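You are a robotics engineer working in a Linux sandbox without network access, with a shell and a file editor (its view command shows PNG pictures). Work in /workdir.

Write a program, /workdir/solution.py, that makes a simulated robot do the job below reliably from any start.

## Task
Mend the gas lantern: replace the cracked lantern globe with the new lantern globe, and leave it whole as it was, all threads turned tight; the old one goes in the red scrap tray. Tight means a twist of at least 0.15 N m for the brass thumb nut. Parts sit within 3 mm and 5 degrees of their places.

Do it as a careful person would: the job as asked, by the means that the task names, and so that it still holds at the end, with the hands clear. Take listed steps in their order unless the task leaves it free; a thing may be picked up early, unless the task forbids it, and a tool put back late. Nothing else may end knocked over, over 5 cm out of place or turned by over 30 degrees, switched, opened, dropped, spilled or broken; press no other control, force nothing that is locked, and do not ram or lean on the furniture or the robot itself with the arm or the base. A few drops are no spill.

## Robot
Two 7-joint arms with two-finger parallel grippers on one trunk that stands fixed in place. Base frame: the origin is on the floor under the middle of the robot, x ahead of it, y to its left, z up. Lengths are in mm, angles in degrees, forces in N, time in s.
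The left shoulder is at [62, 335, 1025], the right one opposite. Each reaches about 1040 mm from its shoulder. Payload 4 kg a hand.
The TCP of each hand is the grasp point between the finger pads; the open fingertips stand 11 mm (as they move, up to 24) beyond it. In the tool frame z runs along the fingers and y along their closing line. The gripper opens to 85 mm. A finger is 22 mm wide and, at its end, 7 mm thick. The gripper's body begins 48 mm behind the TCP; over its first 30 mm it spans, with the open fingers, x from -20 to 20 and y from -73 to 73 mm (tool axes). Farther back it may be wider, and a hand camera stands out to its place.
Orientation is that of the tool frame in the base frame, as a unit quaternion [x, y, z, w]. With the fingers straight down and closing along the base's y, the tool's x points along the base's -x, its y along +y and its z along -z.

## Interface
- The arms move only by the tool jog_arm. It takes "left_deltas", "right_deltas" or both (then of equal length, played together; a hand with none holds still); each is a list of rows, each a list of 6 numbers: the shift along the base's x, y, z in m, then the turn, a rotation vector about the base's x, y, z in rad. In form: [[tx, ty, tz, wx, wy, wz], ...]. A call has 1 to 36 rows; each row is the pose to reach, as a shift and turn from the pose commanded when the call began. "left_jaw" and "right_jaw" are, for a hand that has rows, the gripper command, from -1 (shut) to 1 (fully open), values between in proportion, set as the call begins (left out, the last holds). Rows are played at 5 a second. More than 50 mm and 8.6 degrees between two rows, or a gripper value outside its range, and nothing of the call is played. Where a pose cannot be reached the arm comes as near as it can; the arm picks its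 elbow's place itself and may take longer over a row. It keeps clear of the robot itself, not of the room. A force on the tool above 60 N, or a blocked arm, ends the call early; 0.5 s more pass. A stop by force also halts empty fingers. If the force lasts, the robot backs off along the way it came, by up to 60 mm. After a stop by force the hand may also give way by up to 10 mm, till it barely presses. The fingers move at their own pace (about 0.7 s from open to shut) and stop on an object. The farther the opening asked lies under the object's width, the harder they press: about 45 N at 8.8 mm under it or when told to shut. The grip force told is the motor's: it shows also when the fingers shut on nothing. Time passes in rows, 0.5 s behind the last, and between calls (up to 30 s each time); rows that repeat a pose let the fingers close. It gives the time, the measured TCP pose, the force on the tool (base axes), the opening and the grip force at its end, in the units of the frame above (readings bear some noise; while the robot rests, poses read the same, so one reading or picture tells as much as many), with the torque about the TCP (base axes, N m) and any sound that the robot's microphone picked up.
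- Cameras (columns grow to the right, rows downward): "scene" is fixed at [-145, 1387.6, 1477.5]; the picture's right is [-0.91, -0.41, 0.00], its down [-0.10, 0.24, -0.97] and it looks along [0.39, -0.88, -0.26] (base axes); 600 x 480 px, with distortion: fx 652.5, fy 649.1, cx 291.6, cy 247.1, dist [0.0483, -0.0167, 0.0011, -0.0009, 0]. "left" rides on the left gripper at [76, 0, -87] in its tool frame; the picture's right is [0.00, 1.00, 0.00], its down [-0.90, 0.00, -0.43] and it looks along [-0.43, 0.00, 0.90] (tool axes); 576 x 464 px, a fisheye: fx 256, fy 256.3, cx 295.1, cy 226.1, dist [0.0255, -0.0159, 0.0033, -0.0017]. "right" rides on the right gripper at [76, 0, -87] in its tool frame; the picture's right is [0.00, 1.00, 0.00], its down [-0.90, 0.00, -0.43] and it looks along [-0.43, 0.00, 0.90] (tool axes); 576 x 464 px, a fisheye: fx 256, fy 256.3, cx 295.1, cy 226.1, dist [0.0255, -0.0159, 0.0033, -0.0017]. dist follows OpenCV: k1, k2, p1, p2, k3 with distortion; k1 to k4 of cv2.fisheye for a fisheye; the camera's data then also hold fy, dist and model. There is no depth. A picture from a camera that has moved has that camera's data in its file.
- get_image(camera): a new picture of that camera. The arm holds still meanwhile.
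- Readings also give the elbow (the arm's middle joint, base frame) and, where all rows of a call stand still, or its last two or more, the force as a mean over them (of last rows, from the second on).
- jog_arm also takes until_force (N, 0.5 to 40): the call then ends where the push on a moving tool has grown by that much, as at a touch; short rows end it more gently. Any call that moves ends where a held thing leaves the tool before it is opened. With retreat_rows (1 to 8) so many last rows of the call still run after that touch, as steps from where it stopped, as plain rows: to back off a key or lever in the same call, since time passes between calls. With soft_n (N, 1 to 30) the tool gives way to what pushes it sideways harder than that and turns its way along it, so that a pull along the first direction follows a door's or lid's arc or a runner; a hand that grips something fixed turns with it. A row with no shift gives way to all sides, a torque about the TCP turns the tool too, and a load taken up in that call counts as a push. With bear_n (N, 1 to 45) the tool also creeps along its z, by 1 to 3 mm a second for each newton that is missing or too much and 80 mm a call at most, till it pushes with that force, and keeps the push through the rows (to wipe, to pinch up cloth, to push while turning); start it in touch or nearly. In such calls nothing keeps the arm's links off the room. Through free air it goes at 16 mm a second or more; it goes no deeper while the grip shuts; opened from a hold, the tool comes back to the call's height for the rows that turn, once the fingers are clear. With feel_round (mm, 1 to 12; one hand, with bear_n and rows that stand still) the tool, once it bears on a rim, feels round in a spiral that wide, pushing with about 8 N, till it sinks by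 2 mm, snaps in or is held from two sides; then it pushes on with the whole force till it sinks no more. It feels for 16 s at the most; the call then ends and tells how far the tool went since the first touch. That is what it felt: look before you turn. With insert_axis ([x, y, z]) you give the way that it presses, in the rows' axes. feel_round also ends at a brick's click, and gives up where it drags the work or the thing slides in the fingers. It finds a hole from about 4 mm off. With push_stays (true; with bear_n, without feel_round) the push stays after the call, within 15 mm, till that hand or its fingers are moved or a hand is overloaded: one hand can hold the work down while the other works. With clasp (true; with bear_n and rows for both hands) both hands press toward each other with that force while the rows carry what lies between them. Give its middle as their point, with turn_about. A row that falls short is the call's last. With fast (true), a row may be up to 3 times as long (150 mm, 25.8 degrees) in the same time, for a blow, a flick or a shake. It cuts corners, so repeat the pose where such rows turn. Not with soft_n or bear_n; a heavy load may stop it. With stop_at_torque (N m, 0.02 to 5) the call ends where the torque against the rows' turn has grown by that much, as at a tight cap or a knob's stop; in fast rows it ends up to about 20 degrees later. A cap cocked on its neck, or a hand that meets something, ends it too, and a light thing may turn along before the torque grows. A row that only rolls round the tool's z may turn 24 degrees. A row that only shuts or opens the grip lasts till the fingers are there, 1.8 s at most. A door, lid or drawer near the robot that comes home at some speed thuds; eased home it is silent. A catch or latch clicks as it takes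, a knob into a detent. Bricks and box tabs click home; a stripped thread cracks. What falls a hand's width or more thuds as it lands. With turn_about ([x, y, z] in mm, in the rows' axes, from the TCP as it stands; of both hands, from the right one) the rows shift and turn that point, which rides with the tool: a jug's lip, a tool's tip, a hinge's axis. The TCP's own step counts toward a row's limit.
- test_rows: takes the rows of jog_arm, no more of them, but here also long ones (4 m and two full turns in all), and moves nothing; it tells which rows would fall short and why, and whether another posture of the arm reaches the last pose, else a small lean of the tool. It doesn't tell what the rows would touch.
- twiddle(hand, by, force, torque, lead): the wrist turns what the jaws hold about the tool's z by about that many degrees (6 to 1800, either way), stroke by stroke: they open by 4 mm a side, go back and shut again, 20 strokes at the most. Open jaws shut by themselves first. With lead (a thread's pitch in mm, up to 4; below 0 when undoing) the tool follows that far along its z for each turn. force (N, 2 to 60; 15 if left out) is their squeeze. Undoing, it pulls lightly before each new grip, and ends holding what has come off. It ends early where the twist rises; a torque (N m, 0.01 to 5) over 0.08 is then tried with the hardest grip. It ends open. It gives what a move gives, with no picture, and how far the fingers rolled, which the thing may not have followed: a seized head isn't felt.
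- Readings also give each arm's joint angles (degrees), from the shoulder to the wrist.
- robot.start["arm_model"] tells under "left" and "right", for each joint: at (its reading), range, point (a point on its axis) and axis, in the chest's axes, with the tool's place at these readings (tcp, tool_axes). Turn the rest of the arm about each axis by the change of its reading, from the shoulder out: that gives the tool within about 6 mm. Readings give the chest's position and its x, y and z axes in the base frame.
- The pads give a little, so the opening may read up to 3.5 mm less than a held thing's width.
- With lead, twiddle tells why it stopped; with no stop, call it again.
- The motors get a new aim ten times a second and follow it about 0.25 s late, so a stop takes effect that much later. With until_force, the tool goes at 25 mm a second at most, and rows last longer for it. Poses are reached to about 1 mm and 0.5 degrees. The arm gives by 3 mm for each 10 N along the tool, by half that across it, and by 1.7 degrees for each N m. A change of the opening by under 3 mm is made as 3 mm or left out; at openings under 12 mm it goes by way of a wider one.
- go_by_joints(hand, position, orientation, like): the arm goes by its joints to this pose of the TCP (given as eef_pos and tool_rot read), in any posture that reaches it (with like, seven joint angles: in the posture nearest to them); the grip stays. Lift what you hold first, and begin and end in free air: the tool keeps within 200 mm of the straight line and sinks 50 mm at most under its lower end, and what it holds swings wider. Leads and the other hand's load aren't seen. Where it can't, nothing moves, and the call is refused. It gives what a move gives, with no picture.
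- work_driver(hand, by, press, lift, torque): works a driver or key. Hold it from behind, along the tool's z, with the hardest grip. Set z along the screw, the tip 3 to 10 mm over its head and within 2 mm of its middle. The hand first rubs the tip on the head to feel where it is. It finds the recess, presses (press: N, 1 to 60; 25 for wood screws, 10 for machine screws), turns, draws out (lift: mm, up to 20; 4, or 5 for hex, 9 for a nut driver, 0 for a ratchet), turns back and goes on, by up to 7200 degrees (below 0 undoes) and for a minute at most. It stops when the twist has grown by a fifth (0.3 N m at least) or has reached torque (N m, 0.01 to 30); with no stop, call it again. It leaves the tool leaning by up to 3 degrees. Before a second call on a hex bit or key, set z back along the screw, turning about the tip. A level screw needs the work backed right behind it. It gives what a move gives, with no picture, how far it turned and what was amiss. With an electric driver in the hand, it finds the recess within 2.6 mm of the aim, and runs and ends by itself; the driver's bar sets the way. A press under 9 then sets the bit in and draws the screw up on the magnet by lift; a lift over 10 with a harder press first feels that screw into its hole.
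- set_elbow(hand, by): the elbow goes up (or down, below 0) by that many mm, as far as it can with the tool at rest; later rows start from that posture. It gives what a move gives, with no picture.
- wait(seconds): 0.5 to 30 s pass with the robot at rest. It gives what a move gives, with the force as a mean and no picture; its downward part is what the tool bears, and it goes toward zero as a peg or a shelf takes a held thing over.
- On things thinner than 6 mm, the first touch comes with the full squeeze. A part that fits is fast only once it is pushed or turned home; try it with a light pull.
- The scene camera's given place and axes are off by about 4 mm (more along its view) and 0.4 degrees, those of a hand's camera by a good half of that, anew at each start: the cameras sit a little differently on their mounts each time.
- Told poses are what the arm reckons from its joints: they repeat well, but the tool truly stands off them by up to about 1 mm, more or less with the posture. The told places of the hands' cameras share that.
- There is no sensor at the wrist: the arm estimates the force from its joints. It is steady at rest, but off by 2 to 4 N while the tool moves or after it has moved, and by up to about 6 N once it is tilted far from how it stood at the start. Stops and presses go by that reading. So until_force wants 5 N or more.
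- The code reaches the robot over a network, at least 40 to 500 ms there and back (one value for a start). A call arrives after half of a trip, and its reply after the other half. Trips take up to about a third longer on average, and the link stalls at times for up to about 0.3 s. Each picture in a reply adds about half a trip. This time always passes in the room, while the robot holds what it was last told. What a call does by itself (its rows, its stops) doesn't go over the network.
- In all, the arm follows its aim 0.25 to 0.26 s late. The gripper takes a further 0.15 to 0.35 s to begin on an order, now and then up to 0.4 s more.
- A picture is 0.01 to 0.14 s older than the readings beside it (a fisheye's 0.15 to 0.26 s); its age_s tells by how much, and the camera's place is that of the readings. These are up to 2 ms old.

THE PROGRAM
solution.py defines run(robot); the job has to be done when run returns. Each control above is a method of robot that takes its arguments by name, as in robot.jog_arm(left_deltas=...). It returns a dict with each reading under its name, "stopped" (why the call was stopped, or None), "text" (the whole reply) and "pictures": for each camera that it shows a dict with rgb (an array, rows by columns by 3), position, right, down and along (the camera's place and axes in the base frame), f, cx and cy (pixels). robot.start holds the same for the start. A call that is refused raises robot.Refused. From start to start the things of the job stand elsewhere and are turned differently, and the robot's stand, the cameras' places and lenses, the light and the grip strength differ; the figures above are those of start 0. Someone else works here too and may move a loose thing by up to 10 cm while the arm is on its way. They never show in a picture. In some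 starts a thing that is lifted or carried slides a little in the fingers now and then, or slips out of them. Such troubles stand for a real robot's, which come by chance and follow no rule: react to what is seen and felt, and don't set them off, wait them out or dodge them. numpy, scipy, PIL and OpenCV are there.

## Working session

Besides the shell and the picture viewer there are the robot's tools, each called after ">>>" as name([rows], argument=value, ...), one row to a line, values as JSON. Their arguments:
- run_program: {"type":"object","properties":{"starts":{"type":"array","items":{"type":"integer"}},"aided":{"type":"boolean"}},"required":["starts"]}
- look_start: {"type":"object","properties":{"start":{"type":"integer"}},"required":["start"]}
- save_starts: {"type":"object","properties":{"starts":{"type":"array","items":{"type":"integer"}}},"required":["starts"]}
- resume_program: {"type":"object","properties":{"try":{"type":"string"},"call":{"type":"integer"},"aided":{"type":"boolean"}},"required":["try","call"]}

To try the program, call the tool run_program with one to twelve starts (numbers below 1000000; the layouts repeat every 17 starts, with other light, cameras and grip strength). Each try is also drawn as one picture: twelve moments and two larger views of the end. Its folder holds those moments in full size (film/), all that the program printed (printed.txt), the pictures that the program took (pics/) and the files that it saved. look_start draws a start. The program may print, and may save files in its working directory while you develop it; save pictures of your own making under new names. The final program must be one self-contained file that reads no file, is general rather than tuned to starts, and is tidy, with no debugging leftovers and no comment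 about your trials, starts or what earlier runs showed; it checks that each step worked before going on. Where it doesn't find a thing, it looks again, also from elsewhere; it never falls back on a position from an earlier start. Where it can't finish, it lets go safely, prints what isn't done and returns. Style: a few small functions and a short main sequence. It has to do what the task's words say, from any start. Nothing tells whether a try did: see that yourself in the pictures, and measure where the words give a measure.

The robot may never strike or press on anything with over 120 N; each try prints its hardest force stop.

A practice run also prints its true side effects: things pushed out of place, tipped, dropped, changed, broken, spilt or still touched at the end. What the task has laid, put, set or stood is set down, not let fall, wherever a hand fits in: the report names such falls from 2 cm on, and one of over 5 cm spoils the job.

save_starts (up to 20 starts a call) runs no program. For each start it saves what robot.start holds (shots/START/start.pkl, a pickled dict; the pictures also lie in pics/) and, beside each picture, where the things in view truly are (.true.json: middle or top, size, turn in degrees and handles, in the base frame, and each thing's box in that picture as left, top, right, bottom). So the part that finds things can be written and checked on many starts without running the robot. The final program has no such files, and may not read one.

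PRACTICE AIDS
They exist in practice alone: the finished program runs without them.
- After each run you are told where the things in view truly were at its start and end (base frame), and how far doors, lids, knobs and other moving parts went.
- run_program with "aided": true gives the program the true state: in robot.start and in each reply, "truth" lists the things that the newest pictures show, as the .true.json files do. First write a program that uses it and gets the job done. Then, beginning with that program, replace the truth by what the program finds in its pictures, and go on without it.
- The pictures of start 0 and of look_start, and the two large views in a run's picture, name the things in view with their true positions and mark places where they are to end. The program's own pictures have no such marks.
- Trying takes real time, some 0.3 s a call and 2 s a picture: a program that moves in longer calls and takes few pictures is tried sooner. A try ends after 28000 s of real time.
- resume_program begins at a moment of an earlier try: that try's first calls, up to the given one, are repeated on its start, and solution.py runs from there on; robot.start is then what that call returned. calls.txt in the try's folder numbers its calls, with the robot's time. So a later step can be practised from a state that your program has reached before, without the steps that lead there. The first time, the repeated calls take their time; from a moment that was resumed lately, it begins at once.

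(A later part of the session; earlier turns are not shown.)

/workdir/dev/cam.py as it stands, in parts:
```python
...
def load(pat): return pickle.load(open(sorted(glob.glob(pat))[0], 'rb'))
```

```bash
cd /workdir; cat shots/0/pics/*scene*.true.json | head -80; python3 -c "
import pickle
s=pickle.load(open('shots/0/start.pkl','rb'))
print(s.keys()); print(s['arm_model'])
print({k:v for k,v in s['pictures']['right'].items() if k!='rgb'})
"
```

```text
{"time_s": 0.0, "things": [{"name": "new lantern globe", "centre": [477.0, -134.0, 894.0], "size": [58.0, 58.0, 68.0], "yaw": -145.0, "tilt": 0, "foot_top_z": [860.0, 928.0], "box": [297, 282, 320, 314]}, {"name": "lantern hood", "centre": [505.0, 0.0, 1046.0], "size": [86.0, 86.0, 24.0], "yaw": -90.0, "tilt": 0, "foot_top_z": [1034.0, 1058.0], "box": [259, 249, 296, 263]}, {"name": "brass thumb nut", "centre": [505.0, 0.0, 1066.0], "size": [28.0, 28.0, 16.0], "yaw": -90.0, "tilt": 0, "foot_top_z": [1058.0, 1074.0], "box": [272, 241, 283, 250]}, {"name": "cracked lantern globe", "centre": [505.0, 0.0, 1006.0], "size": [58.0, 58.0, 68.0], "yaw": -90.0, "tilt": 0, "foot_top_z": [972.0, 1040.0], "box": [265, 263, 289, 285]}, {"name": "red scrap tray", "top": [596.0, 181.0, 864.0], "size": [116.0, 116.0], "yaw": -101.0}, {"name": "purple gas lantern", "centre": [505.0, 0.0, 964.0], "size": [108.0, 108.0, 209.0], "yaw": -90.0, "tilt": 0, "foot_top_z": [860.0, 1069.0], "box": [255, 278, 300, 333]}, {"name": "red scrap tray", "centre": [596.0, 181.0, 872.0], "size": [130.0, 130.0, 25.0], "yaw": -101.0, "tilt": 0, "foot_top_z": [860.0, 885.0], "box": [169, 323, 246, 361]}, {"name": "lantern leaflet", "centre": [694.0, -130.0, 993.0], "size": [420.0, 193.0, 265.0], "yaw": -90.0, "tilt": 0, "foot_top_z": [860.0, 1125.0], "box": [171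, 192, 297, 329]}]}dict_keys(['stopped', 'text', 'time_s', 'left_eef_pos', 'left_tool_rot', 'left_wrist_force', 'left_moment', 'left_width', 'left_finger_force', 'left_joint angles', 'left_elbow', 'right_eef_pos', 'right_tool_rot', 'right_wrist_force', 'right_moment', 'right_width', 'right_finger_force', 'right_joint angles', 'right_elbow', 'chest position', 'chest axes', 'pictures', 'arm_model'])
{'left': {'at': [26.6, 4.02, -5.53, 72.83, 0.37, 103.23, 147.92], 'range': [[-175.0, 175.0], [-126.0, 126.0], [-175.0, 175.0], [2.0, 145.0], [-175.0, 175.0], [-117.0, 117.0], [-175.0, 175.0]], 'point': [[60.0, 330.0, -128.4], [62.4, 334.8, 0.0], [78.4, 333.9, 209.9], [88.2, 321.9, 419.8], [256.9, 208.9, 467.3], [344.3, 154.0, 491.4], [344.0, 153.9, 324.0]], 'axis': [[0.0, 0.0, -1.0], [0.4478, 0.8941, 0.0], [0.0626, -0.0314, 0.9975], [0.5316, 0.8469, -0.0068], [0.8255, -0.5164, 0.2279], [0.5304, 0.8478, -0.0004], [-0.0011, 0.0002, -1.0]], 'slides': [False, False, False, False, False, False, False], 'tcp': [343.8, 154.0, 181.9], 'tool_axes': [[-1.0, -0.0008, 0.0011], [-0.0008, 1.0, 0.0002], [-0.0011, 0.0002, -1.0]]}, 'right': {'at': [30.71, 4.94, -2.06, 71.78, 0.11, 103.28, 147.33], 'range': [[-175.0, 175.0], [-126.0, 126.0], [-175.0, 175.0], [2.0, 145.0], [-175.0, 175.0], [-117.0, 117.0], [-175.0, 175.0]], 'point': [[60.0, -330.0, -128.4], [62.7, -334.6, 0.0], [81.6, -330.9, 209.6], [93.7, -316.2, 419.2], [260.9, -201.2, 467.1], [347.6, -145.4, 491.5], [347.4, -145.1, 324.0]], 'axis': [[0.0, 0.0, 1.0], [-0.5107, 0.8598, 0.0], [-0.074, -0.044, -0.9963], [-0.5411, 0.841, 0.0031], [-0.8189, -0.526, -0.2297], [-0.5407, 0.8412, 0.0012], [0.0006, -0.001, 1.0]], 'slides': [False, False, False, False, False, False, False], 'tcp': [347.3, -144.9, 182.0], 'tool_axes': [[-1.0, -0.0011, 0.0006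], [-0.0011, 1.0, 0.001], [-0.0006, 0.001, -1.0]]}}
{'position': array([ 271.3, -145.5, 1294.7]), 'right': array([-0.0014,  1.    ,  0.0014]), 'down': array([9.028e-01, 6.000e-04, 4.301e-01]), 'along': array([ 0.4301,  0.0019, -0.9028]), 'f': 256.0, 'cx': 295.1, 'cy': 226.1, 'fy': 256.3, 'dist': array([ 0.0255, -0.0159,  0.0033, -0.0017]), 'model': 'fisheye', 'age_s': 0.212}
```

```bash
cd /workdir; cat > dev/pm.py <<'E'
import sys, pickle, glob
from PIL import Image, ImageDraw
# usage: pm.py out cols scale crop|- pkl-files...
out, cols, sc, crop = sys.argv[1], int(sys.argv[2]), float(sys.argv[3]), sys.argv[4]
ims = []
for f in sys.argv[5:]:
    i = Image.fromarray(pickle.load(open(f, 'rb'))['pic']['rgb'])
    if crop != '-': i = i.crop(tuple(map(int, crop.split(','))))
    i = i.resize((int(i.width*sc), int(i.height*sc)), Image.LANCZOS)
    ImageDraw.Draw(i).text((3, 3), f.split('/')[-2][:14] + ' ' + f.split('/')[-1][:-4].replace('_right', ''), fill=(255, 255, 0))
    ims.append(i)
w, h = max(i.width for i in ims), max(i.height for i in ims)
M = Image.new('RGB', (w*cols, h*((len(ims)+cols-1)//cols)))
for k, i in enumerate(ims): M.paste(i, ((k%cols)*w, (k//cols)*h))
M.save(out)
E
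mkdir -p tmp; R=runs/010_start1; python3 dev/pm.py tmp/a.png 3 1 - $R/p001* $R/p002* $R/p030* $R/p031* $R/p033* $R/p034*
```

```text
(no output)
```

View /workdir/tmp/a.png

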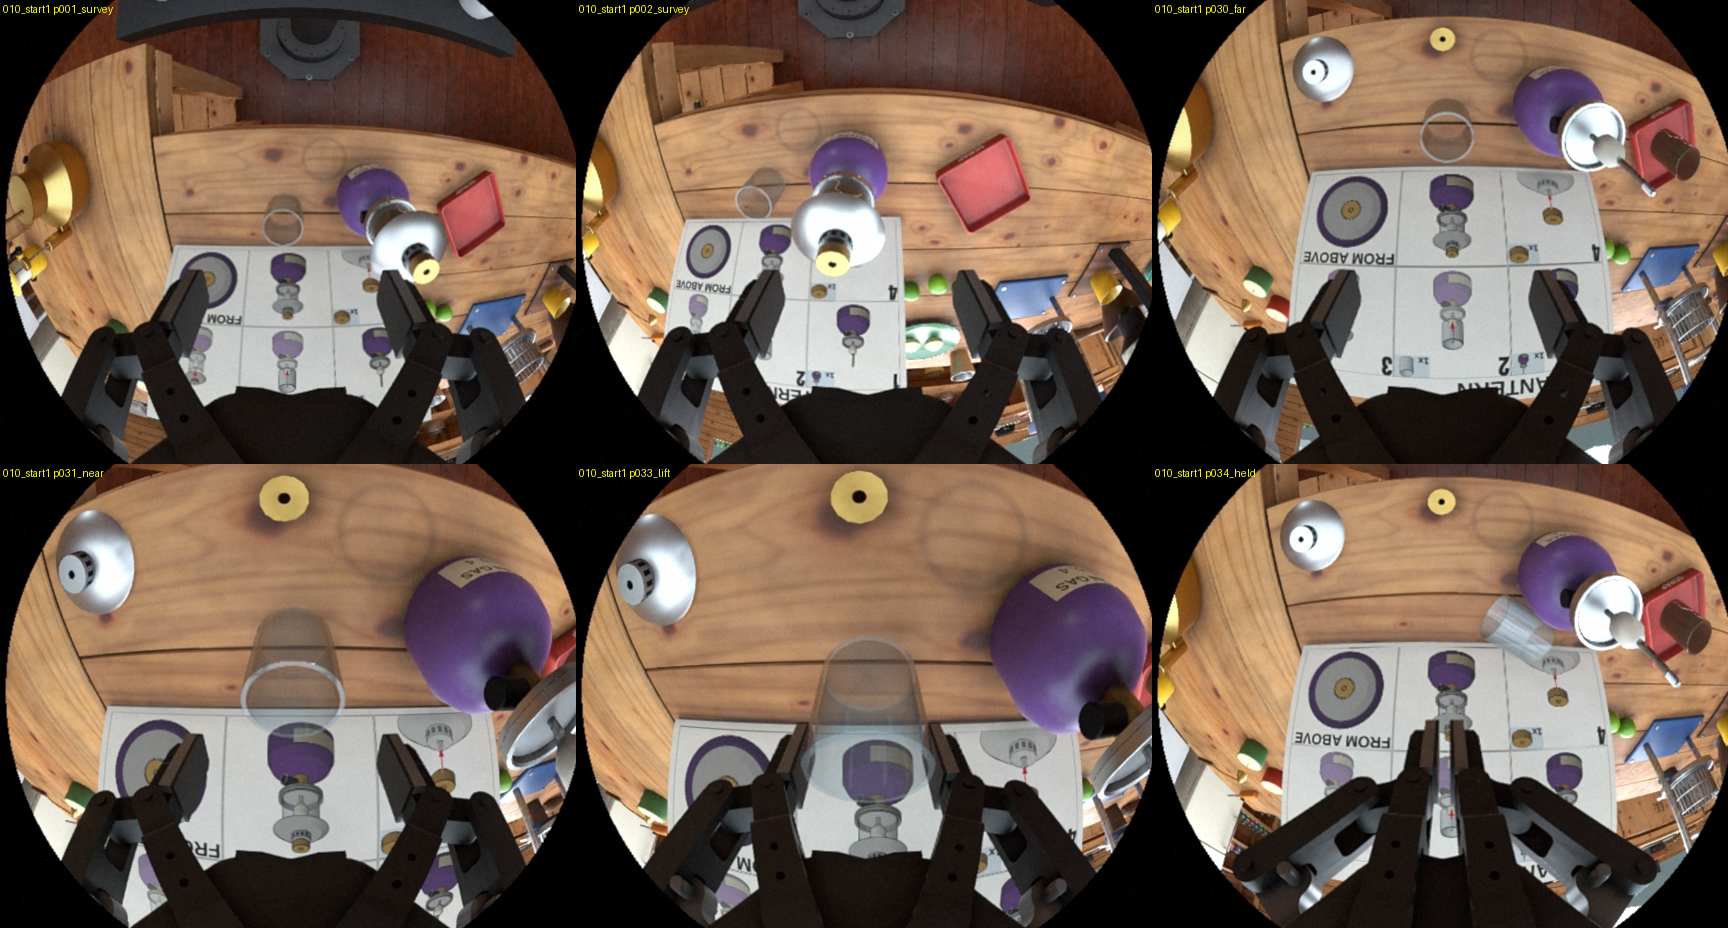

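```bash
cd /workdir; cat > dev/base3.py <<'E'
import numpy as np, cv2, pickle
from scipy.spatial.transform import Rotation as Rot

def attitude(heading, lean):
    return Rot.from_euler('xyz', [180, -lean, heading], degrees=True)
def Z(z): return np.array([0, 0, z], float)
def way(h): return np.array([np.cos(np.radians(h)), np.sin(np.radians(h)), 0])
class Slipped(Exception): pass

class World:
    def __init__(s, robot):
        s.r = robot; s.last = robot.start; s.n = 0; s.truth = {}; s.tail = ''
        s.note(robot.start)
    def note(s, rep):
        if 'left_eef_pos' in rep: s.last = rep
        extra = [l for l in rep['text'].split('\n') if not l.startswith(('time_s', 'left_', 'right_', 'chest', 'right joints', 'left joints', 'taken', 'stops so far'))]
        if extra and 'changed by as much' not in extra[0]: print('   TEXT', ' | '.join(extra)[:500])
        s.seen = [t['name'] for t in rep.get('truth', []) or []]
        for t in rep.get('truth', []) or []:
            if 'centre' in t:
                old = s.truth.get(t['name'])
                s.truth[t['name']] = t
        return rep
    def pic(s, cam, tag=''):
        rep = s.note(s.r.get_image(camera=cam))
        p = rep['pictures'][cam]
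        s.n += 1
        pickle.dump(dict(pic=p, truth=dict(s.truth), seen=s.seen, read={k: v for k, v in s.last.items() if k not in ('pictures', 'truth')}), open(f'p{s.n:03d}_{cam}_{tag}.pkl', 'wb'))
        return p
    def get(s, name): return next(t for n, t in s.truth.items() if name in n)
    def tr(s, *names):
        print('   TRUTH', '; '.join(f"{k} {t['centre']} yaw {t.get('yaw')} tilt {t.get('tilt')}" for k in names for n, t in s.truth.items() if k in n and 'plate' not in n and 'wheel' not in n))
    def at(s, name): return np.array(s.get(name)['centre'], float)

class Arm:
    def __init__(s, w, name):
        s.w, s.name = w, name
        side = 1 if name == 'left' else -1
        s.shoulder = np.array([62, 335 * side, 1025.])
        s.heading = s.azimuth(s.pos) - side * s.read('joint angles')[6]
        s.held = 0; s.sync(s.heading)
    def read(s, key): return s.w.last[f'{s.name}_{key}']
    pos = property(lambda s: np.array(s.read('eef_pos'), float))
    rot = property(lambda s: Rot.from_quat(s.read('tool_rot')))
    F = property(lambda s: np.array(s.read('wrist_force'), float))
    width = property(lambda s: s.read('width'))
    def azimuth(s, p): return np.degrees(np.arctan2(*(p - s.shoulder)[1::-1]))
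    def sync(s, near):
        y, z = s.rot.apply([0, 1, 0]), s.rot.apply([0, 0, 1])
        s.heading = near + (np.degrees(np.arctan2(y[0], -y[1])) - near + 180) % 360 - 180
        s.lean = np.degrees(np.arctan2(z @ way(s.heading), -z[2]))
    def show(s, tag='', aim=None):
        print(f"{tag:6s}", s.w.last['time_s'], s.name[0], s.pos, '' if aim is None else (s.pos - aim).round(1), f'h {s.heading:.1f} l {s.lean:.1f}', 'F', s.F, 'M', s.read('moment'), 'w', s.width, 'j', np.round(s.read('joint angles')).astype(int), 'STOP' if s.w.last['stopped'] else '')
    def by(s, shift=(0, 0, 0), heading=None, lean=None, jaw=None, step=35., turn=7.5, hold=0, tag='', **kw):
        shift = np.array(shift, float); aim = s.pos + shift
        dh = 0 if heading is None else heading - s.heading
        dl = 0 if lean is None else lean - s.lean
        n = int(min(36 - hold, max(1, np.ceil(np.linalg.norm(shift) / step), np.ceil(np.hypot(dh, dl) / turn))))
        base = attitude(s.heading, s.lean) if lean is None else s.rot
        rows, w = [], np.zeros(3)
        for t in np.arange(1, n + 1) / n:
            v = (attitude(s.heading + t * dh, s.lean + t * dl) * base.inv()).as_rotvec()
            v2 = v * (1 - 2 * np.pi / max(np.linalg.norm(v), 1e-9))
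            w = min((v, v2), key=lambda u: np.linalg.norm(u - w))
            rows.append([*(t * shift / 1000), *w])
        a = {s.name + '_deltas': rows + [rows[-1]] * hold}
        if jaw is not None: a[s.name + '_jaw'] = float(np.clip(jaw / 42.5 - 1, -1, 1)); s.held = 0
        rep = s.w.note(s.w.r.jog_arm(**a, **kw))
        s.sync(s.heading + dh / 2)
        if tag: s.show(tag, aim)
        if s.held and s.width < s.held - 8:
            s.held = 0; s.show('SLIP'); raise Slipped
        return rep
    def to(s, p, heading=None, lean=None, **kw): return s.by(np.array(p, float) - s.pos, heading, lean, **kw)
    def up(s, z, **kw): return s.by(Z(z - s.pos[2]), **kw)
    def grip(s):
        s.by(jaw=0); s.held = s.width if s.width > 10 else 0
    def pic(s, tag): return s.w.pic(s.name, tag)
E
cat > dev/e10.py <<'E'

def run(robot):
    w = World(robot); R = Arm(w, 'right'); L = Arm(w, 'left')
    try: job(w, R, L)
    except Slipped:
        R.by(jaw=85, hold=10)
        p = R.pos; R.up(1130)
        for dy in (0, -100, 100):
            R.to([p[0] - 70, min(p[1] + dy, 150), 1130], 0, 0); R.pic('lost'); w.tr('nut', 'hood', 'new', 'cracked', 'gas', 'tray')

def job(w, R, L):
    SAFE = 1130; STANDBY = [330, 380, 1200]; HH, HL = 125, -66
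    def axis(): return w.at('gas' if any('gas' in n for n in w.truth) else 'nut') * [1, 1, 0]
    def check(tag, *names):
        R.pic(tag); R.show(tag); w.tr(*names)
        if R.held: print('   INHAND', names[0], R.rot.inv().apply(w.at(names[0]) - R.pos).round(1), 'tilt', w.get(names[0])['tilt'])
    def look(p, tag, *names, h=None, z=SAFE, lean=0):
        h = R.azimuth(p) if h is None else h
        cam = attitude(h, lean).apply([76, 0, -87])
        R.to([p[0] - cam[0], p[1] - cam[1], z], h, lean); check(tag, *names)
    d = attitude(HH, HL).apply([0, 0, 1])
    def hold():
        A = axis()
        L.to(A + Z(976) - 200 * d + Z(60), HH, -50, jaw=85, tag='hold')
        L.to(A + Z(976) - 60 * d, HH, HL)
        L.to(A + Z(976) - 3 * d, HH, HL, step=15, tag='hold'); print('   elbow', L.read('elbow'))
        L.by(jaw=0, tag='hold')
    def unhold():
        L.by(jaw=85); L.by(-57 * d, step=20)
        L.by(-140 * d + Z(60), HH, -50)
        L.to(STANDBY, HH, -20, tag='away')
    L.to(STANDBY, -27, 0); L.to(STANDBY, HH, -20, tag='away')
    A = axis(); az = R.azimuth(A)
    look(A, 'cal', 'nut', 'gas', h=az + 90, z=1140)
    A = axis()
    look(A, 'cal', 'nut', h=az + 90, z=1105)
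    look(A, 'cal', 'nut', h=az, z=1105)
    look(A, 'cal', 'nut', h=az - 90, z=1105)
    look(A + [-20, -170, 0], 'survey', 'new', 'gas', h=0, z=1150)
    look(A + [20, 130, 0], 'survey', 'tray', 'gas', h=45, z=1150, lean=20)
    A = axis()
    R.to(A + Z(1110), az + 60, 0, jaw=0); R.up(1090, step=3, until_force=5, tag='touch'); R.up(1110, jaw=45)
    hold()
    R.to(A + Z(1105), az + 150, 0); check('cal', 'nut', 'gas')
    for y in (50, -50, -150):
        R.by(heading=az + y, turn=22); check('cal', 'nut')
    R.to(w.at('nut') + Z(19), jaw=40, step=15, tag='at')
    for k in range(10):
        R.grip()
        R.by(Z(.83), az + 150, turn=8.3 if k == 0 else 23)
        z = R.pos[2]
        R.by(Z(4), hold=1, tag='pull')
        if R.pos[2] - z > 2.5: break
        R.by(Z(-4)); R.by(jaw=38); R.by(heading=az - 150, turn=23)
    check('nutfree', 'nut', 'gas')
    R.by(Z(16), step=8); R.up(SAFE); check('nutheld', 'nut', 'gas')
    unhold()
    G = w.at('new'); A = axis()
    def spot(taken, r):
        c = [A + [dx, dy, 0] for dx in np.arange(-95 + r, 70 - r, 5.) for dy in np.arange(-335 + r, -140, 5.)]
        return max(c, key=lambda q: min(np.linalg.norm((q - t)[:2] * [1, .75]) - tr for t, tr in taken))
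    Hs = spot([(G, 29), (A, 54)], 43); Ns = spot([(G, 29), (A, 54), (Hs, 43)], 20)
    print('spots', Hs - A, Ns - A, G - A)
    def put(p, z, lean, jaw, name):
        R.to([p[0], p[1], SAFE], R.azimuth(p), lean); check('carry', name)
        R.up(z + 20); check('low', name)
        R.up(z - 8, step=3, until_force=5, tag='down')
        R.by(jaw=jaw); R.by(Z(45)); check('put', name); R.up(SAFE)
    def take(name, dz, lean, jaw):
        R.by(jaw=jaw)
        look(w.at(name), 'far', name, lean=lean); p = w.at(name)
        for k in range(3):
            if k or p[2] < 950: R.to([p[0], p[1], SAFE], R.azimuth(p), lean)
            R.to(p + Z(dz + 45)); check('near', name)
            q, p = p, w.at(name)
            if np.linalg.norm(q - p) < 8: break
            print('MOVED', name, p - q); R.up(SAFE)
        R.to(p + Z(dz), step=5, until_force=10); R.grip(); check('grip', name)
        R.by(Z(25), step=10); R.up(SAFE); check('held', name)
    def seat(name, z, jaw, lean=0):
        look(axis(), 'aim', name, 'gas', lean=lean)
        for k in range(2):
            off = (R.pos - w.at(name)) * [1, 1, 0]
            R.to(axis() + off + Z(SAFE if name == 'new' else z + 50 if name == 'hood' else z + 18)); check('over', name, 'gas')
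        if name == 'new': R.up(z + 25, step=20, until_force=10); check('over', name, 'gas')
        R.up(z - 8, step=3, until_force=6, tag='down'); check('down', name, 'gas')
        if jaw: R.by(jaw=jaw); R.up(SAFE); look(axis(), 'seated', name, 'gas')
    put(Ns, 887, 0, 45, 'nut')
    take('hood', 25.5, 0, 50); put(Hs, 897.5, 0, 50, 'hood')
    take('cracked', 14, 35, 80)
    look(w.at('tray'), 'tray', 'cracked', 'tray', lean=35)
    put(w.at('tray'), 912, 35, 80, 'cracked')
    look(axis(), 'bare', 'gas')
    take('new', 14, 30, 78); seat('new', 1020, 78, 30)
    take('hood', 25.5, 0, 50); seat('hood', 1071.5, 50)
    hold()
    take('nut', 19, 0, 45); seat('nut', 1091, 0)
    az = R.azimuth(axis())
    for k in range(10):
        R.by(Z(-3))
        r = R.by(Z(-.83), az - 150, turn=15, stop_at_torque=.25, tag='screw')
        if r['stopped']: break
        R.by(Z(3)); R.by(jaw=38); R.by(heading=az + 150, turn=23); R.grip()
    check('tight', 'nut', 'gas')
    R.by(jaw=38); R.by(heading=az, turn=23)
    w.note(w.r.twiddle(hand='right', by=90, force=20, torque=.3, lead=1)); R.sync(az); check('tight', 'nut')
    R.by(jaw=45); R.up(SAFE); unhold(); look(axis(), 'end', 'nut', 'gas', 'hood', 'new', 'cracked')
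E
cat dev/base3.py dev/e10.py > solution.py; python3 -c "
exec(open('solution.py').read())
print(attitude(0,30).apply([0,0,1]), attitude(0,30).apply([76,0,-87]), attitude(125,-66).apply([0,0,1]), attitude(125,-66).apply([76,0,-87]), attitude(180,0).as_quat())"
```

```text
[ 5.00000000e-01 -1.22464680e-16 -8.66025404e-01] [2.23179307e+01 1.06544272e-14 1.13344210e+02] [ 0.52398815 -0.74833263 -0.40673664] [-63.317355    90.42655434 -34.04336683] [6.12323400e-17 1.00000000e+00 6.12323400e-17 3.74939946e-33]
```

>>> run_program(starts=[2,3], aided=true)

```text
start 2: the program ran to its end; ended at 441 s after 255 calls; force stops 0; side effects: none; picture: runs/011_start2/film.png
truly, at the start (base frame, mm): new lantern globe middle [557.0, -166.0, 894.0], turned -47.0 degrees; lantern hood middle [555.0, 0.0, 1046.0], turned -90.0 degrees; brass thumb nut middle [555.0, 0.0, 1066.0], turned -90.0 degrees; cracked lantern globe middle [555.0, 0.0, 1006.0], turned -90.0 degrees; red scrap tray top [557.0, 232.0, 864.0], turned -77.0 degrees; purple gas lantern middle [555.0, 0.0, 964.0], turned -90.0 degrees; red scrap tray middle [557.0, 232.0, 872.0], turned -77.0 degrees
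truly, at the end (base frame, mm): new lantern globe middle [554.0, 0.0, 1006.0], turned -32.0 degrees; lantern hood middle [554.0, 1.0, 1046.0], turned -89.0 degrees; brass thumb nut middle [554.0, 0.0, 1067.0], turned 101.0 degrees; cracked lantern globe middle [557.0, 233.0, 898.0], turned -75.0 degrees; red scrap tray top [557.0, 232.0, 864.0], turned -77.0 degrees; purple gas lantern middle [554.0, 0.0, 965.0], turned -90.0 degrees; lantern leaflet middle [733.0, -137.0, 993.0], turned -89.0 degrees; red scrap tray middle [557.0, 232.0, 872.0], turned -77.0 degrees; roti press handle middle [890.0, -90.0, 1017.0], turned to -0.0 degrees (shut 0.0, open 80.0); green lime middle [819.0, 111.0, 880.0], turned 108.0 degrees; green lime middle [799.0, 166.0, 880.0], turned 108.0 degrees
truly, parts that move: roti press handle turns from 0 (shut) to 80 (open) degrees: -0 at the start, -0 to -0 on the way, -0 at the end; pressure lamp air pump slides from 0 (shut) to 35 (open) mm: -0 at the start, -0 to -0 on the way, -0 at the end; pressure lamp spark button slides from 0 (shut) to 4 (open) mm: -0 at the start, -0 to -0 on the way, -0 at the end; pressure lamp fuel valve turns from 0 (shut) to 120 (open) degrees: 0 at the start, 0 to 0 on the way, 0 at the end; coconut press plate slides from 0 (shut) to 122 (open) mm: 0 at the start, 0 to 0 on the way, 0 at the end
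0.22, 0.08, -0.14] w 27.6 j [ 31  43  -8  35   6 102  -2] STOP
down   331.1 r [ 5.5490e+02 -7.0000e-01  1.0913e+03]  h 34.0 l 0.3 F [-0.8 -0.6  1.5] M [0.22, 0.08, -0.14] w 27.6 j [ 31  43  -8  35   6 102  -2] STOP
   TRUTH nut [555.0, 0.0, 1072.0] yaw -2.0 tilt 0; gas [555.0, 0.0, 965.0] yaw -90.0 tilt 0
   INHAND nut [ 0.4 -0.5 19.3] tilt 0
screw  336.6 r [ 5.5480e+02 -4.0000e-01  1.0908e+03] [0.  0.2 0.3] h -115.3 l 0.0 F [ 0.1 -0.8  4.7] M [0.23, 0.28, -0.03] w 27.6 j [  41   43   24   35  -16  103 -142] 
screw  351.9 r [ 5.5440e+02 -4.0000e-01  1.0899e+03] [-0.3 -0.1 -0.2] h -115.3 l 0.1 F [ 0.4 -1.3  4.4] M [-0.01, 0.01, -0.01] w 25.9 j [  43   44   32   36  -22  104 -140] 
screw  367.4 r [5.5480e+02 3.0000e-01 1.0888e+03] [-0.1  0.5 -0.1] h -115.6 l 0.1 F [ 0.6 -0.2  3.2] M [0.16, 0.01, -0.07] w 27.6 j [  42   44   27   36  -18  103 -142] 
screw  382.6 r [ 5.5460e+02 -4.0000e-01  1.0883e+03] [ 0.4 -0.2  0. ] h -115.6 l 0.1 F [ 1.9 -0.7  3.4] M [0.02, 0.17, -0.01] w 27.6 j [  42   44   27   36  -19  103 -142] 
screw  398.2 r [ 5.5490e+02 -1.0000e-01  1.0872e+03] [0.2 0.  0. ] h -115.9 l 0.2 F [-0.6 -0.7  2.8] M [0.08, 0.0, 0.01] w 25.9 j [  43   44   32   36  -22  104 -141] 
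   TEXT stopped in row 18 (right hand): the torque grew by the amount asked; the commanded pose is now the measured one
screw  417.2 r [ 554.4   -0.  1086.5] [0.  0.2 0. ] h -65.4 l 0.5 F [-0.6 -0.7 -0.3] M [0.36, -0.12, -0.26] w 27.6 j [ 40  43  18  36 -12 102 -94] STOP
tight  417.2 r [ 554.4   -0.  1086.5]  h -65.4 l 0.5 F [-0.6 -0.7 -0.3] M [0.36, -0.12, -0.26] w 27.6 j [ 40  43  18  36 -12 102 -94] STOP
   TRUTH nut [555.0, 0.0, 1068.0] yaw -163.0 tilt 0; gas [555.0, 0.0, 965.0] yaw -90.0 tilt 0
   INHAND nut [ 0.1 -0.5 18.5] tilt 0
   TEXT fingers rolled: 90.0 | strokes: 2
tight  428.2 r [ 5.5480e+02 -1.0000e-01  1.0861e+03]  h -55.8 l -0.1 F [-0.7 -1.4 -1.3] M [0.39, 0.04, -0.09] w 38.8 j [ 34  42   3  37  -2 100 -88] 
   TRUTH nut [554.0, 0.0, 1067.0] yaw 101.0 tilt 0
away   437.2 l [ 330.3  380.3 1199.5] [ 0.3  0.3 -0.5] h 125.1 l -20.2 F [ 2.5 -0.2 -0.6] M [0.39, 0.38, -0.19] w 85.0 j [-10  -9  19  90 -17  96 -99] 
end    440.4 r [ 491.5  -43.2 1130.4]  h 34.4 l 0.2 F [ 0.2  0.8 -1.2] M [-0.04, 0.16, -0.32] w 44.8 j [ 27  30 -13  51   7  99  -3] 
   TRUTH nut [554.0, 0.0, 1067.0] yaw 101.0 tilt 0; gas [554.0, 0.0, 965.0] yaw -90.0 tilt 0; hood [554.0, 1.0, 1046.0] yaw -89.0 tilt 0; new [554.0, 0.0, 1006.0] yaw -32.0 tilt 0; cracked [557.0, 233.0, 898.0] yaw -75.0 tilt 0

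start 3: the program ran to its end; ended at 202 s after 92 calls; force stops 0; side effects: none; picture: runs/011_start3/film.png
truly, at the start (base frame, mm): new lantern globe middle [474.0, -146.0, 894.0], turned 155.0 degrees; lantern hood middle [505.0, 0.0, 1046.0], turned -90.0 degrees; brass thumb nut middle [505.0, 0.0, 1066.0], turned -90.0 degrees; cracked lantern globe middle [505.0, 0.0, 1006.0], turned -90.0 degrees; red scrap tray top [566.0, 223.0, 864.0], turned -107.0 degrees; purple gas lantern middle [505.0, 0.0, 964.0], turned -90.0 degrees; red scrap tray middle [566.0, 223.0, 872.0], turned -107.0 degrees; lantern leaflet middle [694.0, -130.0, 993.0], turned -90.0 degrees
truly, at the end (base frame, mm): new lantern globe middle [474.0, -146.0, 894.0], turned 155.0 degrees; lantern hood middle [505.0, 0.0, 1046.0], turned -90.0 degrees; brass thumb nut middle [505.0, 0.0, 1072.0], turned 154.0 degrees; cracked lantern globe middle [505.0, 0.0, 1006.0], turned -90.0 degrees; red scrap tray top [566.0, 223.0, 864.0], turned -107.0 degrees; purple gas lantern middle [505.0, 0.0, 964.0], turned -90.0 degrees; lantern leaflet middle [694.0, -130.0, 993.0], turned -90.0 degrees; red scrap tray middle [566.0, 223.0, 872.0], turned -107.0 degrees
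truly, parts that move: roti press handle turns from 0 (shut) to 80 (open) degrees: -0 at the start, -0 to -0 on the way, -0 at the end; pressure lamp spark button slides from 0 (shut) to 4 (open) mm: -0 at the start, -0 to -0 on the way, -0 at the end; pressure lamp air pump slides from 0 (shut) to 35 (open) mm: -0 at the start, -0 to -0 on the way, -0 at the end; pressure lamp fuel valve turns from 0 (shut) to 120 (open) degrees: 0 at the start, 0 to 0 on the way, 0 at the end
+02 -2.0000e-01  1.0896e+03] [ 0.4 -0.2 -3.6] h 187.2 l -0.1 F [-2.3  1.4 -9.6] M [-0.14, -0.53, 0.08] w 27.6 j [ 18  41 -48  49  30 100 134] 
pull   144.2 r [ 5.0480e+02 -2.0000e-01  1.0903e+03] [ 0.3 -0.2 -3.6] h 187.3 l -0.2 F [ -1.8   1.3 -10.2] M [-0.25, -0.28, -0.09] w 27.6 j [ 19  41 -48  48  30 100 134] 
pull   160.4 r [ 5.0480e+02 -1.0000e-01  1.0912e+03] [ 0.3 -0.1 -4. ] h 187.0 l -0.2 F [-0.3  0.7 -6.4] M [-0.17, -0.15, 0.07] w 26.0 j [ 20  40 -44  48  27  99 136] 
pull   176.3 r [ 5.0470e+02 -3.0000e-01  1.0955e+03] [-0.1  0.1 -0.1] h 187.2 l -0.3 F [-2.   2.3 -0.3] M [-0.4, -0.29, -0.1] w 27.6 j [ 20  40 -43  48  27  99 136] 
nutfree 176.3 r [ 5.0470e+02 -3.0000e-01  1.0955e+03]  h 187.2 l -0.3 F [-2.   2.3 -0.3] M [-0.4, -0.29, -0.1] w 27.6 j [ 20  40 -43  48  27  99 136] 
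   TRUTH nut [505.0, 0.0, 1077.0] yaw 150.0 tilt 0; gas [505.0, 0.0, 964.0] yaw -90.0 tilt 0
   INHAND nut [-0.2  0.3 18.5] tilt 0
nutheld 178.7 r [ 5.0510e+02 -6.0000e-01  1.1302e+03]  h 187.2 l -0.3 F [-1.4  0.6 -1.9] M [-0.16, -0.19, -0.04] w 26.5 j [ 23  40 -42  39  27 106 138] 
   TRUTH nut [505.0, 0.0, 1072.0] yaw 154.0 tilt 0; gas [505.0, 0.0, 965.0] yaw -90.0 tilt 0
   INHAND nut [ 0.4  0.6 58.2] tilt 0
   TEXT stopped in row 1 (right hand): the held thing left the tool; the commanded pose is now the measured one
away   185.4 l [ 329.7  379.2 1199.2] [-0.3 -0.8 -0.8] h 124.9 l -20.0 F [-2.9 -1.4 -0.1] M [0.11, -0.57, 0.31] w 85.1 j [-21  -9  10  90 -19  97 -97] 
spots [  23. -292.    0.] [ -75. -250.    0.] [ -31. -146.  894.]
SLIP   190.9 r [ 430.  -250.5 1130.7]  h 12.9 l 0.1 F [-0.8  0.  -0.2] M [0.06, 0.04, -0.12] w 0.0 j [  4   9 -10  81   2  90  -1] 
   TRUTH nut [505.0, 0.0, 1072.0] yaw 154.0 tilt 0; hood [505.0, 0.0, 1046.0] yaw -90.0 tilt 0; new [474.0, -146.0, 894.0] yaw 155.0 tilt 0; cracked [505.0, 0.0, 1006.0] yaw -90.0 tilt 0; gas [505.0, 0.0, 964.0] yaw -90.0 tilt 0; tray [566.0, 223.0, 872.0] yaw -107.0 tilt 0
   TRUTH nut [505.0, 0.0, 1072.0] yaw 154.0 tilt 0; hood [505.0, 0.0, 1046.0] yaw -90.0 tilt 0; new [474.0, -146.0, 894.0] yaw 155.0 tilt 0; cracked [505.0, 0.0, 1006.0] yaw -90.0 tilt 0; gas [505.0, 0.0, 964.0] yaw -90.0 tilt 0; tray [566.0, 223.0, 872.0] yaw -107.0 tilt 0
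   TRUTH nut [505.0, 0.0, 1072.0] yaw 154.0 tilt 0; hood [505.0, 0.0, 1046.0] yaw -90.0 tilt 0; new [474.0, -146.0, 894.0] yaw 155.0 tilt 0; cracked [505.0, 0.0, 1006.0] yaw -90.0 tilt 0; gas [505.0, 0.0, 964.0] yaw -90.0 tilt 0; tray [566.0, 223.0, 872.0] yaw -107.0 tilt 0
```

```bash
cd /workdir; sed -i 's/^import numpy as np, cv2, pickle/import numpy as np, cv2, pickle\nnp.set_printoptions(suppress=True, precision=1)/' dev/base3.py; python3 - <<'E'
import re
t=open('runs/011_start2/printed.txt').read()
t=re.sub(r'-?\d\.\d+e[+-]\d+',lambda m:'%.1f'%float(m.group()),t)
L=t.split('\n')
print('\n'.join(re.sub(r' M \[.*?\]','',l)[:150] for l in L[:175] if 'TRUTH' not in l))
E
```

```text
away   9.5 l [ 329.9  378.7 1200.2] [-0.1 -1.3  0.2] h 124.6 l -20.4 F [-0.8 -0.4 -2.1] w 85.0 j [  -3  -10   24   90  -16   96 -100] 
   TEXT right hand out of reach, approached as far as the arm can: row 8 (row 8: joint 6 at its end (1 is at the shoulder); short by 6.0 mm and 1.0 de
cal    12.2 r [ 592.2  -64.3 1141. ]  h 125.6 l 0.1 F [-0.1 -0.1  0. ] w 85.0 j [ 27  49   4  13  -4 118 100] 
cal    13.3 r [ 596.8  -62.8 1104.3]  h 123.9 l 0.0 F [-1.  -1.6  0.2] w 85.0 j [ 26  46   0  27   0 108  98] 
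cal    16.4 r [ 492.7  -43.  1105.2]  h 34.0 l 0.2 F [ 1.  -1.2 -0.9] w 85.0 j [41 29 14 57 -7 94  5] 
cal    19.6 r [ 512.   63. 1105.]  h -55.5 l -0.3 F [-0.9 -1.1 -0.3] w 85.0 j [ 48  46  30  28 -23 109 -89] 
survey 21.8 r [ 458.9 -169.9 1149.8]  h 0.1 l -0.1 F [-0.2 -0.7 -0.7] w 85.0 j [ 39  16  26  69  -7  96 -15] 
survey 24.8 r [ 545.7  100.3 1150.7]  h 44.8 l 20.2 F [ 0.4 -2.  -1. ] w 85.0 j [45 34 11 44 -8 83  7] 
touch  29.0 r [554.7 0.2 1098.0] [-0.4 -0.1  8. ] h 94.0 l 0.0 F [-0.3 -1.2  0.8] w 0.0 j [ 34  44   3  32  -2 105  61] STOP
hold   32.5 l [ 450.2  149.4 1116.8] [-0.  -0.3 -0.5] h 125.1 l -49.8 F [1.2 1.5 0.7] w 85.0 j [  8  -5  10 119 -56  50 -91] 
hold   35.6 l [553.9   1.7 977. ] [ 0.5 -0.5 -0.2] h 125.1 l -66.2 F [2.4 2.1 0. ] w 85.0 j [  22   30    8  125 -129   52  -24] 
   elbow [260.0, 252.9, 1387.0]
hold   37.5 l [554.2   2.2 977.8] [0.3 0.5 0.8] h 124.8 l -66.2 F [2.3 1.8 0.2] w 69.6 j [  22   30    8  125 -128   52  -24] 
cal    40.7 r [ 555.0 -0.3  1105.6]  h 184.6 l -0.5 F [-0.8 -0.1  0.7] w 45.1 j [ 30  44 -12  30   9 105 148] 
cal    43.2 r [ 555.    -0.  1105.1]  h 83.8 l -0.4 F [-0.6  0.4 -1.2] w 45.1 j [ 37  44  14  29 -10 107  54] 
cal    45.5 r [554.5 0.2 1105.5]  h -15.6 l -0.3 F [ 0.1 -0.3 -2.3] w 45.1 j [ 41  45  29  30 -22 108 -42] 
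cal    47.9 r [555.1 0.5 1105.0]  h -116.2 l -0.4 F [-0.6 -1.1 -0.3] w 45.1 j [  45   46   46   32  -33  109 -138] 
at     49.0 r [ 555.0 -0.8  1085.0] [ 0.  -0.8  0. ] h -116.0 l -0.4 F [-0.7 -0.5  0.7] w 40.2 j [  47   45   46   38  -32  104 -136] 
pull   59.3 r [ 555.0 -0.6  1086.2] [ 0.5 -0.1 -3.7] h 184.0 l -0.1 F [-0.4  1.5 -9. ] w 25.9 j [ 32  43  -4  36   3 101 149] 
pull   74.9 r [ 555.1 -0.3  1086.1] [ 0.5  0.1 -3.9] h 184.0 l -0.3 F [  1.3   0.  -10.5] w 27.6 j [ 24  46 -34  35  24 103 141] 
pull   90.5 r [ 555.2 -0.2  1087.2] [ 0.5  0.1 -3.9] h 184.5 l -0.1 F [ 1.1 -1.  -9.8] w 27.6 j [ 24  46 -34  34  24 104 141] 
pull   106.0 r [ 555.6 -0.4  1088.2] [ 0.5  0.1 -3.9] h 184.5 l -0.3 F [  1.4  -1.4 -10.4] w 25.9 j [ 24  46 -34  35  24 103 141] 
pull   121.8 r [ 554.9 -0.4  1089.8] [ 0.2  0.1 -4. ] h 184.2 l -0.3 F [-0.2  0.2 -7.3] w 27.6 j [ 24  46 -33  34  24 103 141] 
pull   138.8 r [ 555.3    0.  1089.8] [ 0.5  0.1 -4. ] h 183.9 l -0.3 F [-1.3 -0.8 -9.9] w 27.6 j [ 25  46 -32  34  24 104 141] 
pull   154.6 r [ 555.4 -0.1  1090.5] [ 0.5  0.2 -3.9] h 184.4 l -0.2 F [ -0.2   0.  -11.2] w 25.9 j [ 25  46 -33  34  24 104 142] 
pull   170.4 r [ 555.0 -0.7  1095.1] [ 0.  -0.1  0.3] h 184.2 l -0.5 F [ 0.4 -0.5 -1.8] w 27.6 j [ 25  46 -33  33  24 105 142] 
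nutfree 170.4 r [ 555.0 -0.7  1095.1]  h 184.2 l -0.5 F [ 0.4 -0.5 -1.8] w 27.6 j [ 25  46 -33  33  24 105 142] 
   INHAND nut [ 0.2 -0.3 19.1] tilt 0
nutheld 172.2 r [ 554.8 -0.6  1129.1]  h 184.1 l -0.3 F [-0.1 -0.8 -1.5] w 27.6 j [ 28  48 -31  20  26 114 145] 
   INHAND nut [-0.1  0.7 19.1] tilt 0
away   179.0 l [ 329.   379.2 1199.5] [-1.  -0.8 -0.5] h 125.2 l -19.9 F [ 0.3  1.3 -0.9] w 85.0 j [  -6  -10   21   90  -16   96 -100] 
spots [ -52. -292.    0.] [  45. -265.    0.] [   2. -166.  894.]
carry  184.6 r [ 599.6 -265.5 1129.9]  h 7.2 l 0.3 F [-0.7  0.6 -1.8] w 27.6 j [  6  34  -2  44   1 102   0] 
   INHAND nut [ 0.3 -0.5 18.9] tilt 1
low    186.6 r [ 599.8 -265.8  907.3]  h 7.3 l 0.3 F [ 0.9 -0.3 -0.4] w 27.6 j [ 5 38 -2 78  2 63 -1] 
   INHAND nut [ 0.1  0.2 19.3] tilt 1
down   189.3 r [ 600.  -265.1  886.9] [0.2 0.7 7.9] h 7.3 l 0.3 F [ 1.1 -0.9  0.7] w 27.6 j [ 5 40 -2 80  2 61 -1] STOP
put    191.4 r [ 599.8 -265.1  931.3]  h 7.3 l 0.3 F [-0.1  0.6 -0.6] w 45.1 j [ 5 37 -2 76  2 67 -1] 
far    196.4 r [ 492.3  -42.5 1129.9]  h 34.1 l -0.2 F [ 0.6 -0.9  0.1] w 50.4 j [ 29  30 -10  51   5  99  -3] 
near   197.7 r [ 555.3 -0.4  1117.6]  h 34.1 l -0.2 F [-1.5 -2.1 -0.4] w 50.4 j [ 32  46  -8  24   7 110  -1] 
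grip   201.9 r [ 555.    -0.  1070.4]  h 34.0 l -0.1 F [-0.4 -0.4 -0.1] w 29.0 j [31 43 -9 39  6 98 -2] 
   INHAND hood [ 0.  -0.1 24.4] tilt 0
held   204.0 r [554.4 0.4 1129.5]  h 34.0 l -0.1 F [ 0.  -1.  -2.3] w 29.0 j [ 32  48  -8  18   7 114  -1] 
   INHAND hood [ 0.3  0.5 24.5] tilt 0
carry  206.6 r [ 503.3 -292.3 1130.4]  h 5.8 l 0.1 F [-0.5  0.3 -2.1] w 29.0 j [ 3 18 -2 69  0 93  1] 
   INHAND hood [ 0.7 -0.  24.4] tilt 1
low    208.6 r [ 503.7 -291.9  916.7]  h 6.0 l 0.1 F [ 0.  -1.4 -1.1] w 29.0 j [ 3 26 -2 98  0 56  1] 
   INHAND hood [ 0.2  0.3 24.7] tilt 1
down   211.2 r [ 503.7 -292.4  896.8] [ 0.  -0.5  7.3] h 5.8 l 0.0 F [-0.1 -0.2  0.1] w 29.0 j [  3  28  -2 100   1  53   1] STOP
put    213.3 r [ 503.5 -292.4  942. ]  h 5.8 l 0.1 F [-0.4 -0.1 -1.6] w 50.0 j [ 3 24 -2 96  0 60  1] 
far    219.6 r [ 544.9   -7.3 1130.2]  h 34.0 l 34.8 F [ 1.1 -2.8 -0.9] w 80.1 j [ 23  14 -14  86   6  46  -4] 
near   220.7 r [555.8 0.3 1064.2]  h 34.0 l 34.8 F [ 0.2 -3.2  0.1] w 80.1 j [ 24  18 -13  93   8  35  -6] 
grip   225.6 r [ 554.4   -0.  1021.5]  h 34.0 l 34.8 F [ 0.6 -3.7  0.4] w 57.7 j [ 25  20 -12  98  10  28  -8] 
   INHAND cracked [-8.4  0.2 13. ] tilt 0
held   228.9 r [553.9 0.7 1128.9]  h 34.0 l 34.8 F [-0.1 -2.7 -1.1] w 57.7 j [ 24  16 -14  84   7  46  -5] 
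   INHAND cracked [-8.9 -0.3 13.2] tilt 0
tray   231.0 r [ 549.5  221.9 1129.8]  h 48.9 l 35.2 F [ 0.5 -3.7 -1.3] w 57.7 j [ 41  37 -16  51  12  58  -6] 
   INHAND cracked [-8.8  0.4 13.1] tilt 1
carry  231.8 r [ 556.3  232.2 1130.1]  h 49.0 l 34.9 F [-0.4 -4.4 -1.8] w 57.7 j [ 42  39 -16  46  13  61  -5] 
   INHAND cracked [-8.3 -0.7 12.6] tilt 1
low    233.7 r [556.8 232.9 932.3]  h 49.0 l 34.9 F [ 0.  -4.7  0.3] w 57.7 j [ 42  45 -12  72  16  29 -10] 
   INHAND cracked [-8.6  0.1 12.7] tilt 1
down   236.3 r [557.7 232.6 913.6] [ 0.9 -0.3  9.6] h 48.9 l 34.9 F [ 0.2 -4.2  1. ] w 57.7 j [ 43  46 -11  74  16  27 -11] STOP
put    238.7 r [557.1 232.  958.8]  h 48.9 l 34.9 F [-0.4 -3.3 -0.7] w 80.8 j [ 42  43 -12  70  15  33 -10] 
bare   242.9 r [ 492.3  -43.6 1130.2]  h 34.2 l 0.3 F [-0.1  0.  -1. ] w 80.8 j [ 28  30 -12  52   6  99  -3] 
far    246.6 r [ 535.9 -172.3 1130.1]  h 18.8 l 29.8 F [ 0.4 -1.  -1. ] w 77.7 j [12  5 -7 93  1 52  0] 
near   250.0 r [ 557.3 -165.5  952.9]  h 19.0 l 30.2 F [ 0.2 -1.9 -1.2] w 77.7 j [ 13  18  -6 112   4  19  -3] 
grip   254.3 r [ 556.6 -166.   907.6]  h 18.8 l 30.1 F [ 0.  -2.5  0.4] w 57.7 j [ 15  23  -4 116   5  11  -4] 
   INHAND new [-6.5  0.1 12. ] tilt 0
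held   257.5 r [ 556.6 -166.2 1129.5]  h 18.8 l 30.1 F [ 0.3 -2.  -1. ] w 57.7 j [11  8 -8 90  1 52  0] 
   INHAND new [-6.4 -0.  11.9] tilt 0
aim    259.1 r [ 537.3  -12.5 1130.2]  h 34.4 l 30.0 F [-0.5 -4.1  0.4] w 57.7 j [ 23  15 -14  81   5  54  -3] 
   INHAND new [-6.4  0.  12.7] tilt 0
over   260.0 r [ 554.1   -0.  1130.2]  h 34.5 l 29.9 F [-0.7 -2.1  0.8] w 57.7 j [ 24  18 -14  77   6  55  -3] 
   INHAND new [-6.4  0.6 12.7] tilt 0
over   260.9 r [ 554.0 -0.8  1130.0]  h 34.4 l 30.0 F [-0.2 -1.8  0.7] w 57.7 j [ 24  18 -14  77   6  55  -3] 
   INHAND new [-5.9 -0.1 12.8] tilt 0
over   264.9 r [ 553.0 -0.8  1044.5]  h 34.4 l 30.0 F [ 0.9 -2.6 -0.5] w 57.7 j [ 24  21 -13  90   7  40  -5] 
   INHAND new [-5.6 -0.1 12.3] tilt 0
down   267.9 r [ 554.2 -0.2  1019.9] [1.2 0.6 7.9] h 34.4 l 30.1 F [ 0.3 -2.7  0.1] w 57.7 j [ 24  22 -12  93   8  36  -6] STOP
down   267.9 r [ 554.2 -0.2  1019.9]  h 34.4 l 30.1 F [ 0.3 -2.7  0.1] w 57.7 j [ 24  22 -12  93   8  36  -6] STOP
   INHAND new [-6.3  0.3 12.4] tilt 0
seated 272.3 r [ 492.7  -43.2 1129.5]  h 34.0 l 0.1 F [ 1.2 -1.7 -1.1] w 78.4 j [ 28  30 -12  51   6  99  -3] 
far    276.6 r [ 429.3 -298.6 1129.1]  h 5.6 l -0.0 F [-0.4  0.5  0.5] w 50.4 j [ 4  8 -2 83  1 89  0] 
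near   280.5 r [ 503.7 -291.9  942.1]  h 5.6 l -0.3 F [-0.7 -0.8  0.6] w 50.4 j [ 4 24 -1 95  0 61  1] 
grip   284.3 r [ 504.1 -292.   897.7]  h 5.6 l -0.3 F [-0.1 -1.5  0.5] w 29.0 j [ 4 28 -1 99  0 53  1] 
   INHAND hood [ 0.   0.1 25.7] tilt 0
held   288.1 r [ 503.8 -291.7 1130.3]  h 5.6 l -0.2 F [-0.1 -0.5 -1.3] w 29.0 j [ 4 18 -1 69  0 93  1] 
   INHAND hood [-0.7  0.4 26.3] tilt 0
aim    290.4 r [ 492.8  -42.4 1129.4]  h 34.2 l -0.0 F [-0.5 -1.  -2.3] w 29.0 j [ 28  30 -11  51   6  99  -3] 
   INHAND hood [-0.4 -0.8 25.4] tilt 0
over   291.7 r [ 555.3 -0.6  1121.4]  h 34.2 l 0.0 F [-0.8 -1.1 -1.6] w 29.0 j [ 32  46  -9  23   7 111  -1] 
   INHAND hood [-0.5  0.2 25.4] tilt 0
over   292.6 r [ 555.8   -0.  1121.1]  h 34.2 l 0.0 F [-0.5 -1.  -1.7] w 29.0 j [ 32  46  -9  23   7 111  -1] 
   INHAND hood [ 0.2  0.1 26.1] tilt 0
down   297.3 r [555.5 0.3 1072.0] [-0.3  0.3  8.5] h 34.2 l 0.1 F [-0.6 -0.1 -0.1] w 29.0 j [ 30  43 -10  39   7  99  -2] STOP
down   297.3 r [555.5 0.3 1072.0]  h 34.2 l 0.1 F [-0.6 -0.1 -0.1] w 29.0 j [ 30  43 -10  39   7  99  -2] STOP
   INHAND hood [-0.6 -0.  26. ] tilt 0
seated 300.9 r [ 491.7  -42.5 1129.7]  h 34.1 l 0.1 F [ 0.8 -1.5  0. ] w 50.0 j [ 28  30 -11  51   5  99  -3] 
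hold   303.2 l [ 449.8  149.7 1117.2] [-0.4  0.  -0.1] h 124.9 l -49.9 F [ 1.8  2.7 -0.5] w 85.0 j [  5  -5   8 119 -56  50 -90] 
hold   306.6 l [553.3   2.2 977.4] [-0.1 -0.   0.2] h 125.1 l -65.9 F [ 1.7  3.3 -0.9] w 85.0 j [  20   30    5  125 -129   50  -23] 
   elbow [260.9, 262.9, 1389.0]
hold   308.4 l [553.3   2.3 977.5] [0.  0.1 0.1] h 125.1 l -65.9 F [0.2 4.  1. ] w 69.6 j [  20   30    5  125 -129   50  -23] 
far    312.3 r [ 525.  -273.6 1130.1]  h 7.6 l -0.1 F [ 0.7 -0.1 -0.4] w 45.1 j [ 6 22 -2 64  1 94  0] 
near   316.1 r [ 600.  -265.5  931.3]  h 7.5 l -0.1 F [-1.3 -1.1 -0.1] w 45.1 j [ 6 37 -2 75  1 68  0] 
grip   320.2 r [ 599.9 -263.9  887.4]  h 7.5 l -0.1 F [-0.9 -1.9  0. ] w 27.6 j [ 6 40 -2 79  1 61  0] 
   INHAND nut [ 0.1  0.1 19.4] tilt 1
held   324.1 r [ 599.8 -264.2 1129.9]  h 7.5 l -0.2 F [-0.7  0.2 -1.2] w 27.6 j [  6  34  -1  43   1 103   0] 
   INHAND nut [ 0.3 -0.2 18.9] tilt 1
aim    326.4 r [ 492.6  -43.  1130.2]  h 34.0 l 0.2 F [-0.7 -0.6 -0.5] w 27.6 j [29 30 -9 51  5 99 -2] 
   INHAND nut [ 0.3  0.2 19.2] tilt 1
over   327.7 r [ 554.3 -0.1  1108.9]  h 34.0 l 0.3 F [-1.2 -0.9 -0.7] w 27.6 j [ 32  44  -8  29   6 107  -2] 
   INHAND nut [ 0.6  0.3 18.9] tilt 1
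over   328.6 r [ 554.2 -0.3  1109.1]  h 34.0 l 0.3 F [-1.4 -1.  -0.6] w 27.6 j [ 32  44  -8  29   6 107  -2] 
   INHAND nut [-0.1 -0.3 19.1] tilt 1
down   331.1 r [ 554.9 -0.7  1091.3] [ 0.7 -0.4  8.3] h 34.0 l 0.3 F [-0.8 -0.6  1.5] w 27.6 j [ 31  43  -8  35   6 102  -2] STOP
down   331.1 r [ 554.9 -0.7  1091.3]  h 34.0 l 0.3 F [-0.8 -0.6  1.5] w 27.6 j [ 31  43  -8  35   6 102  -2] STOP
```

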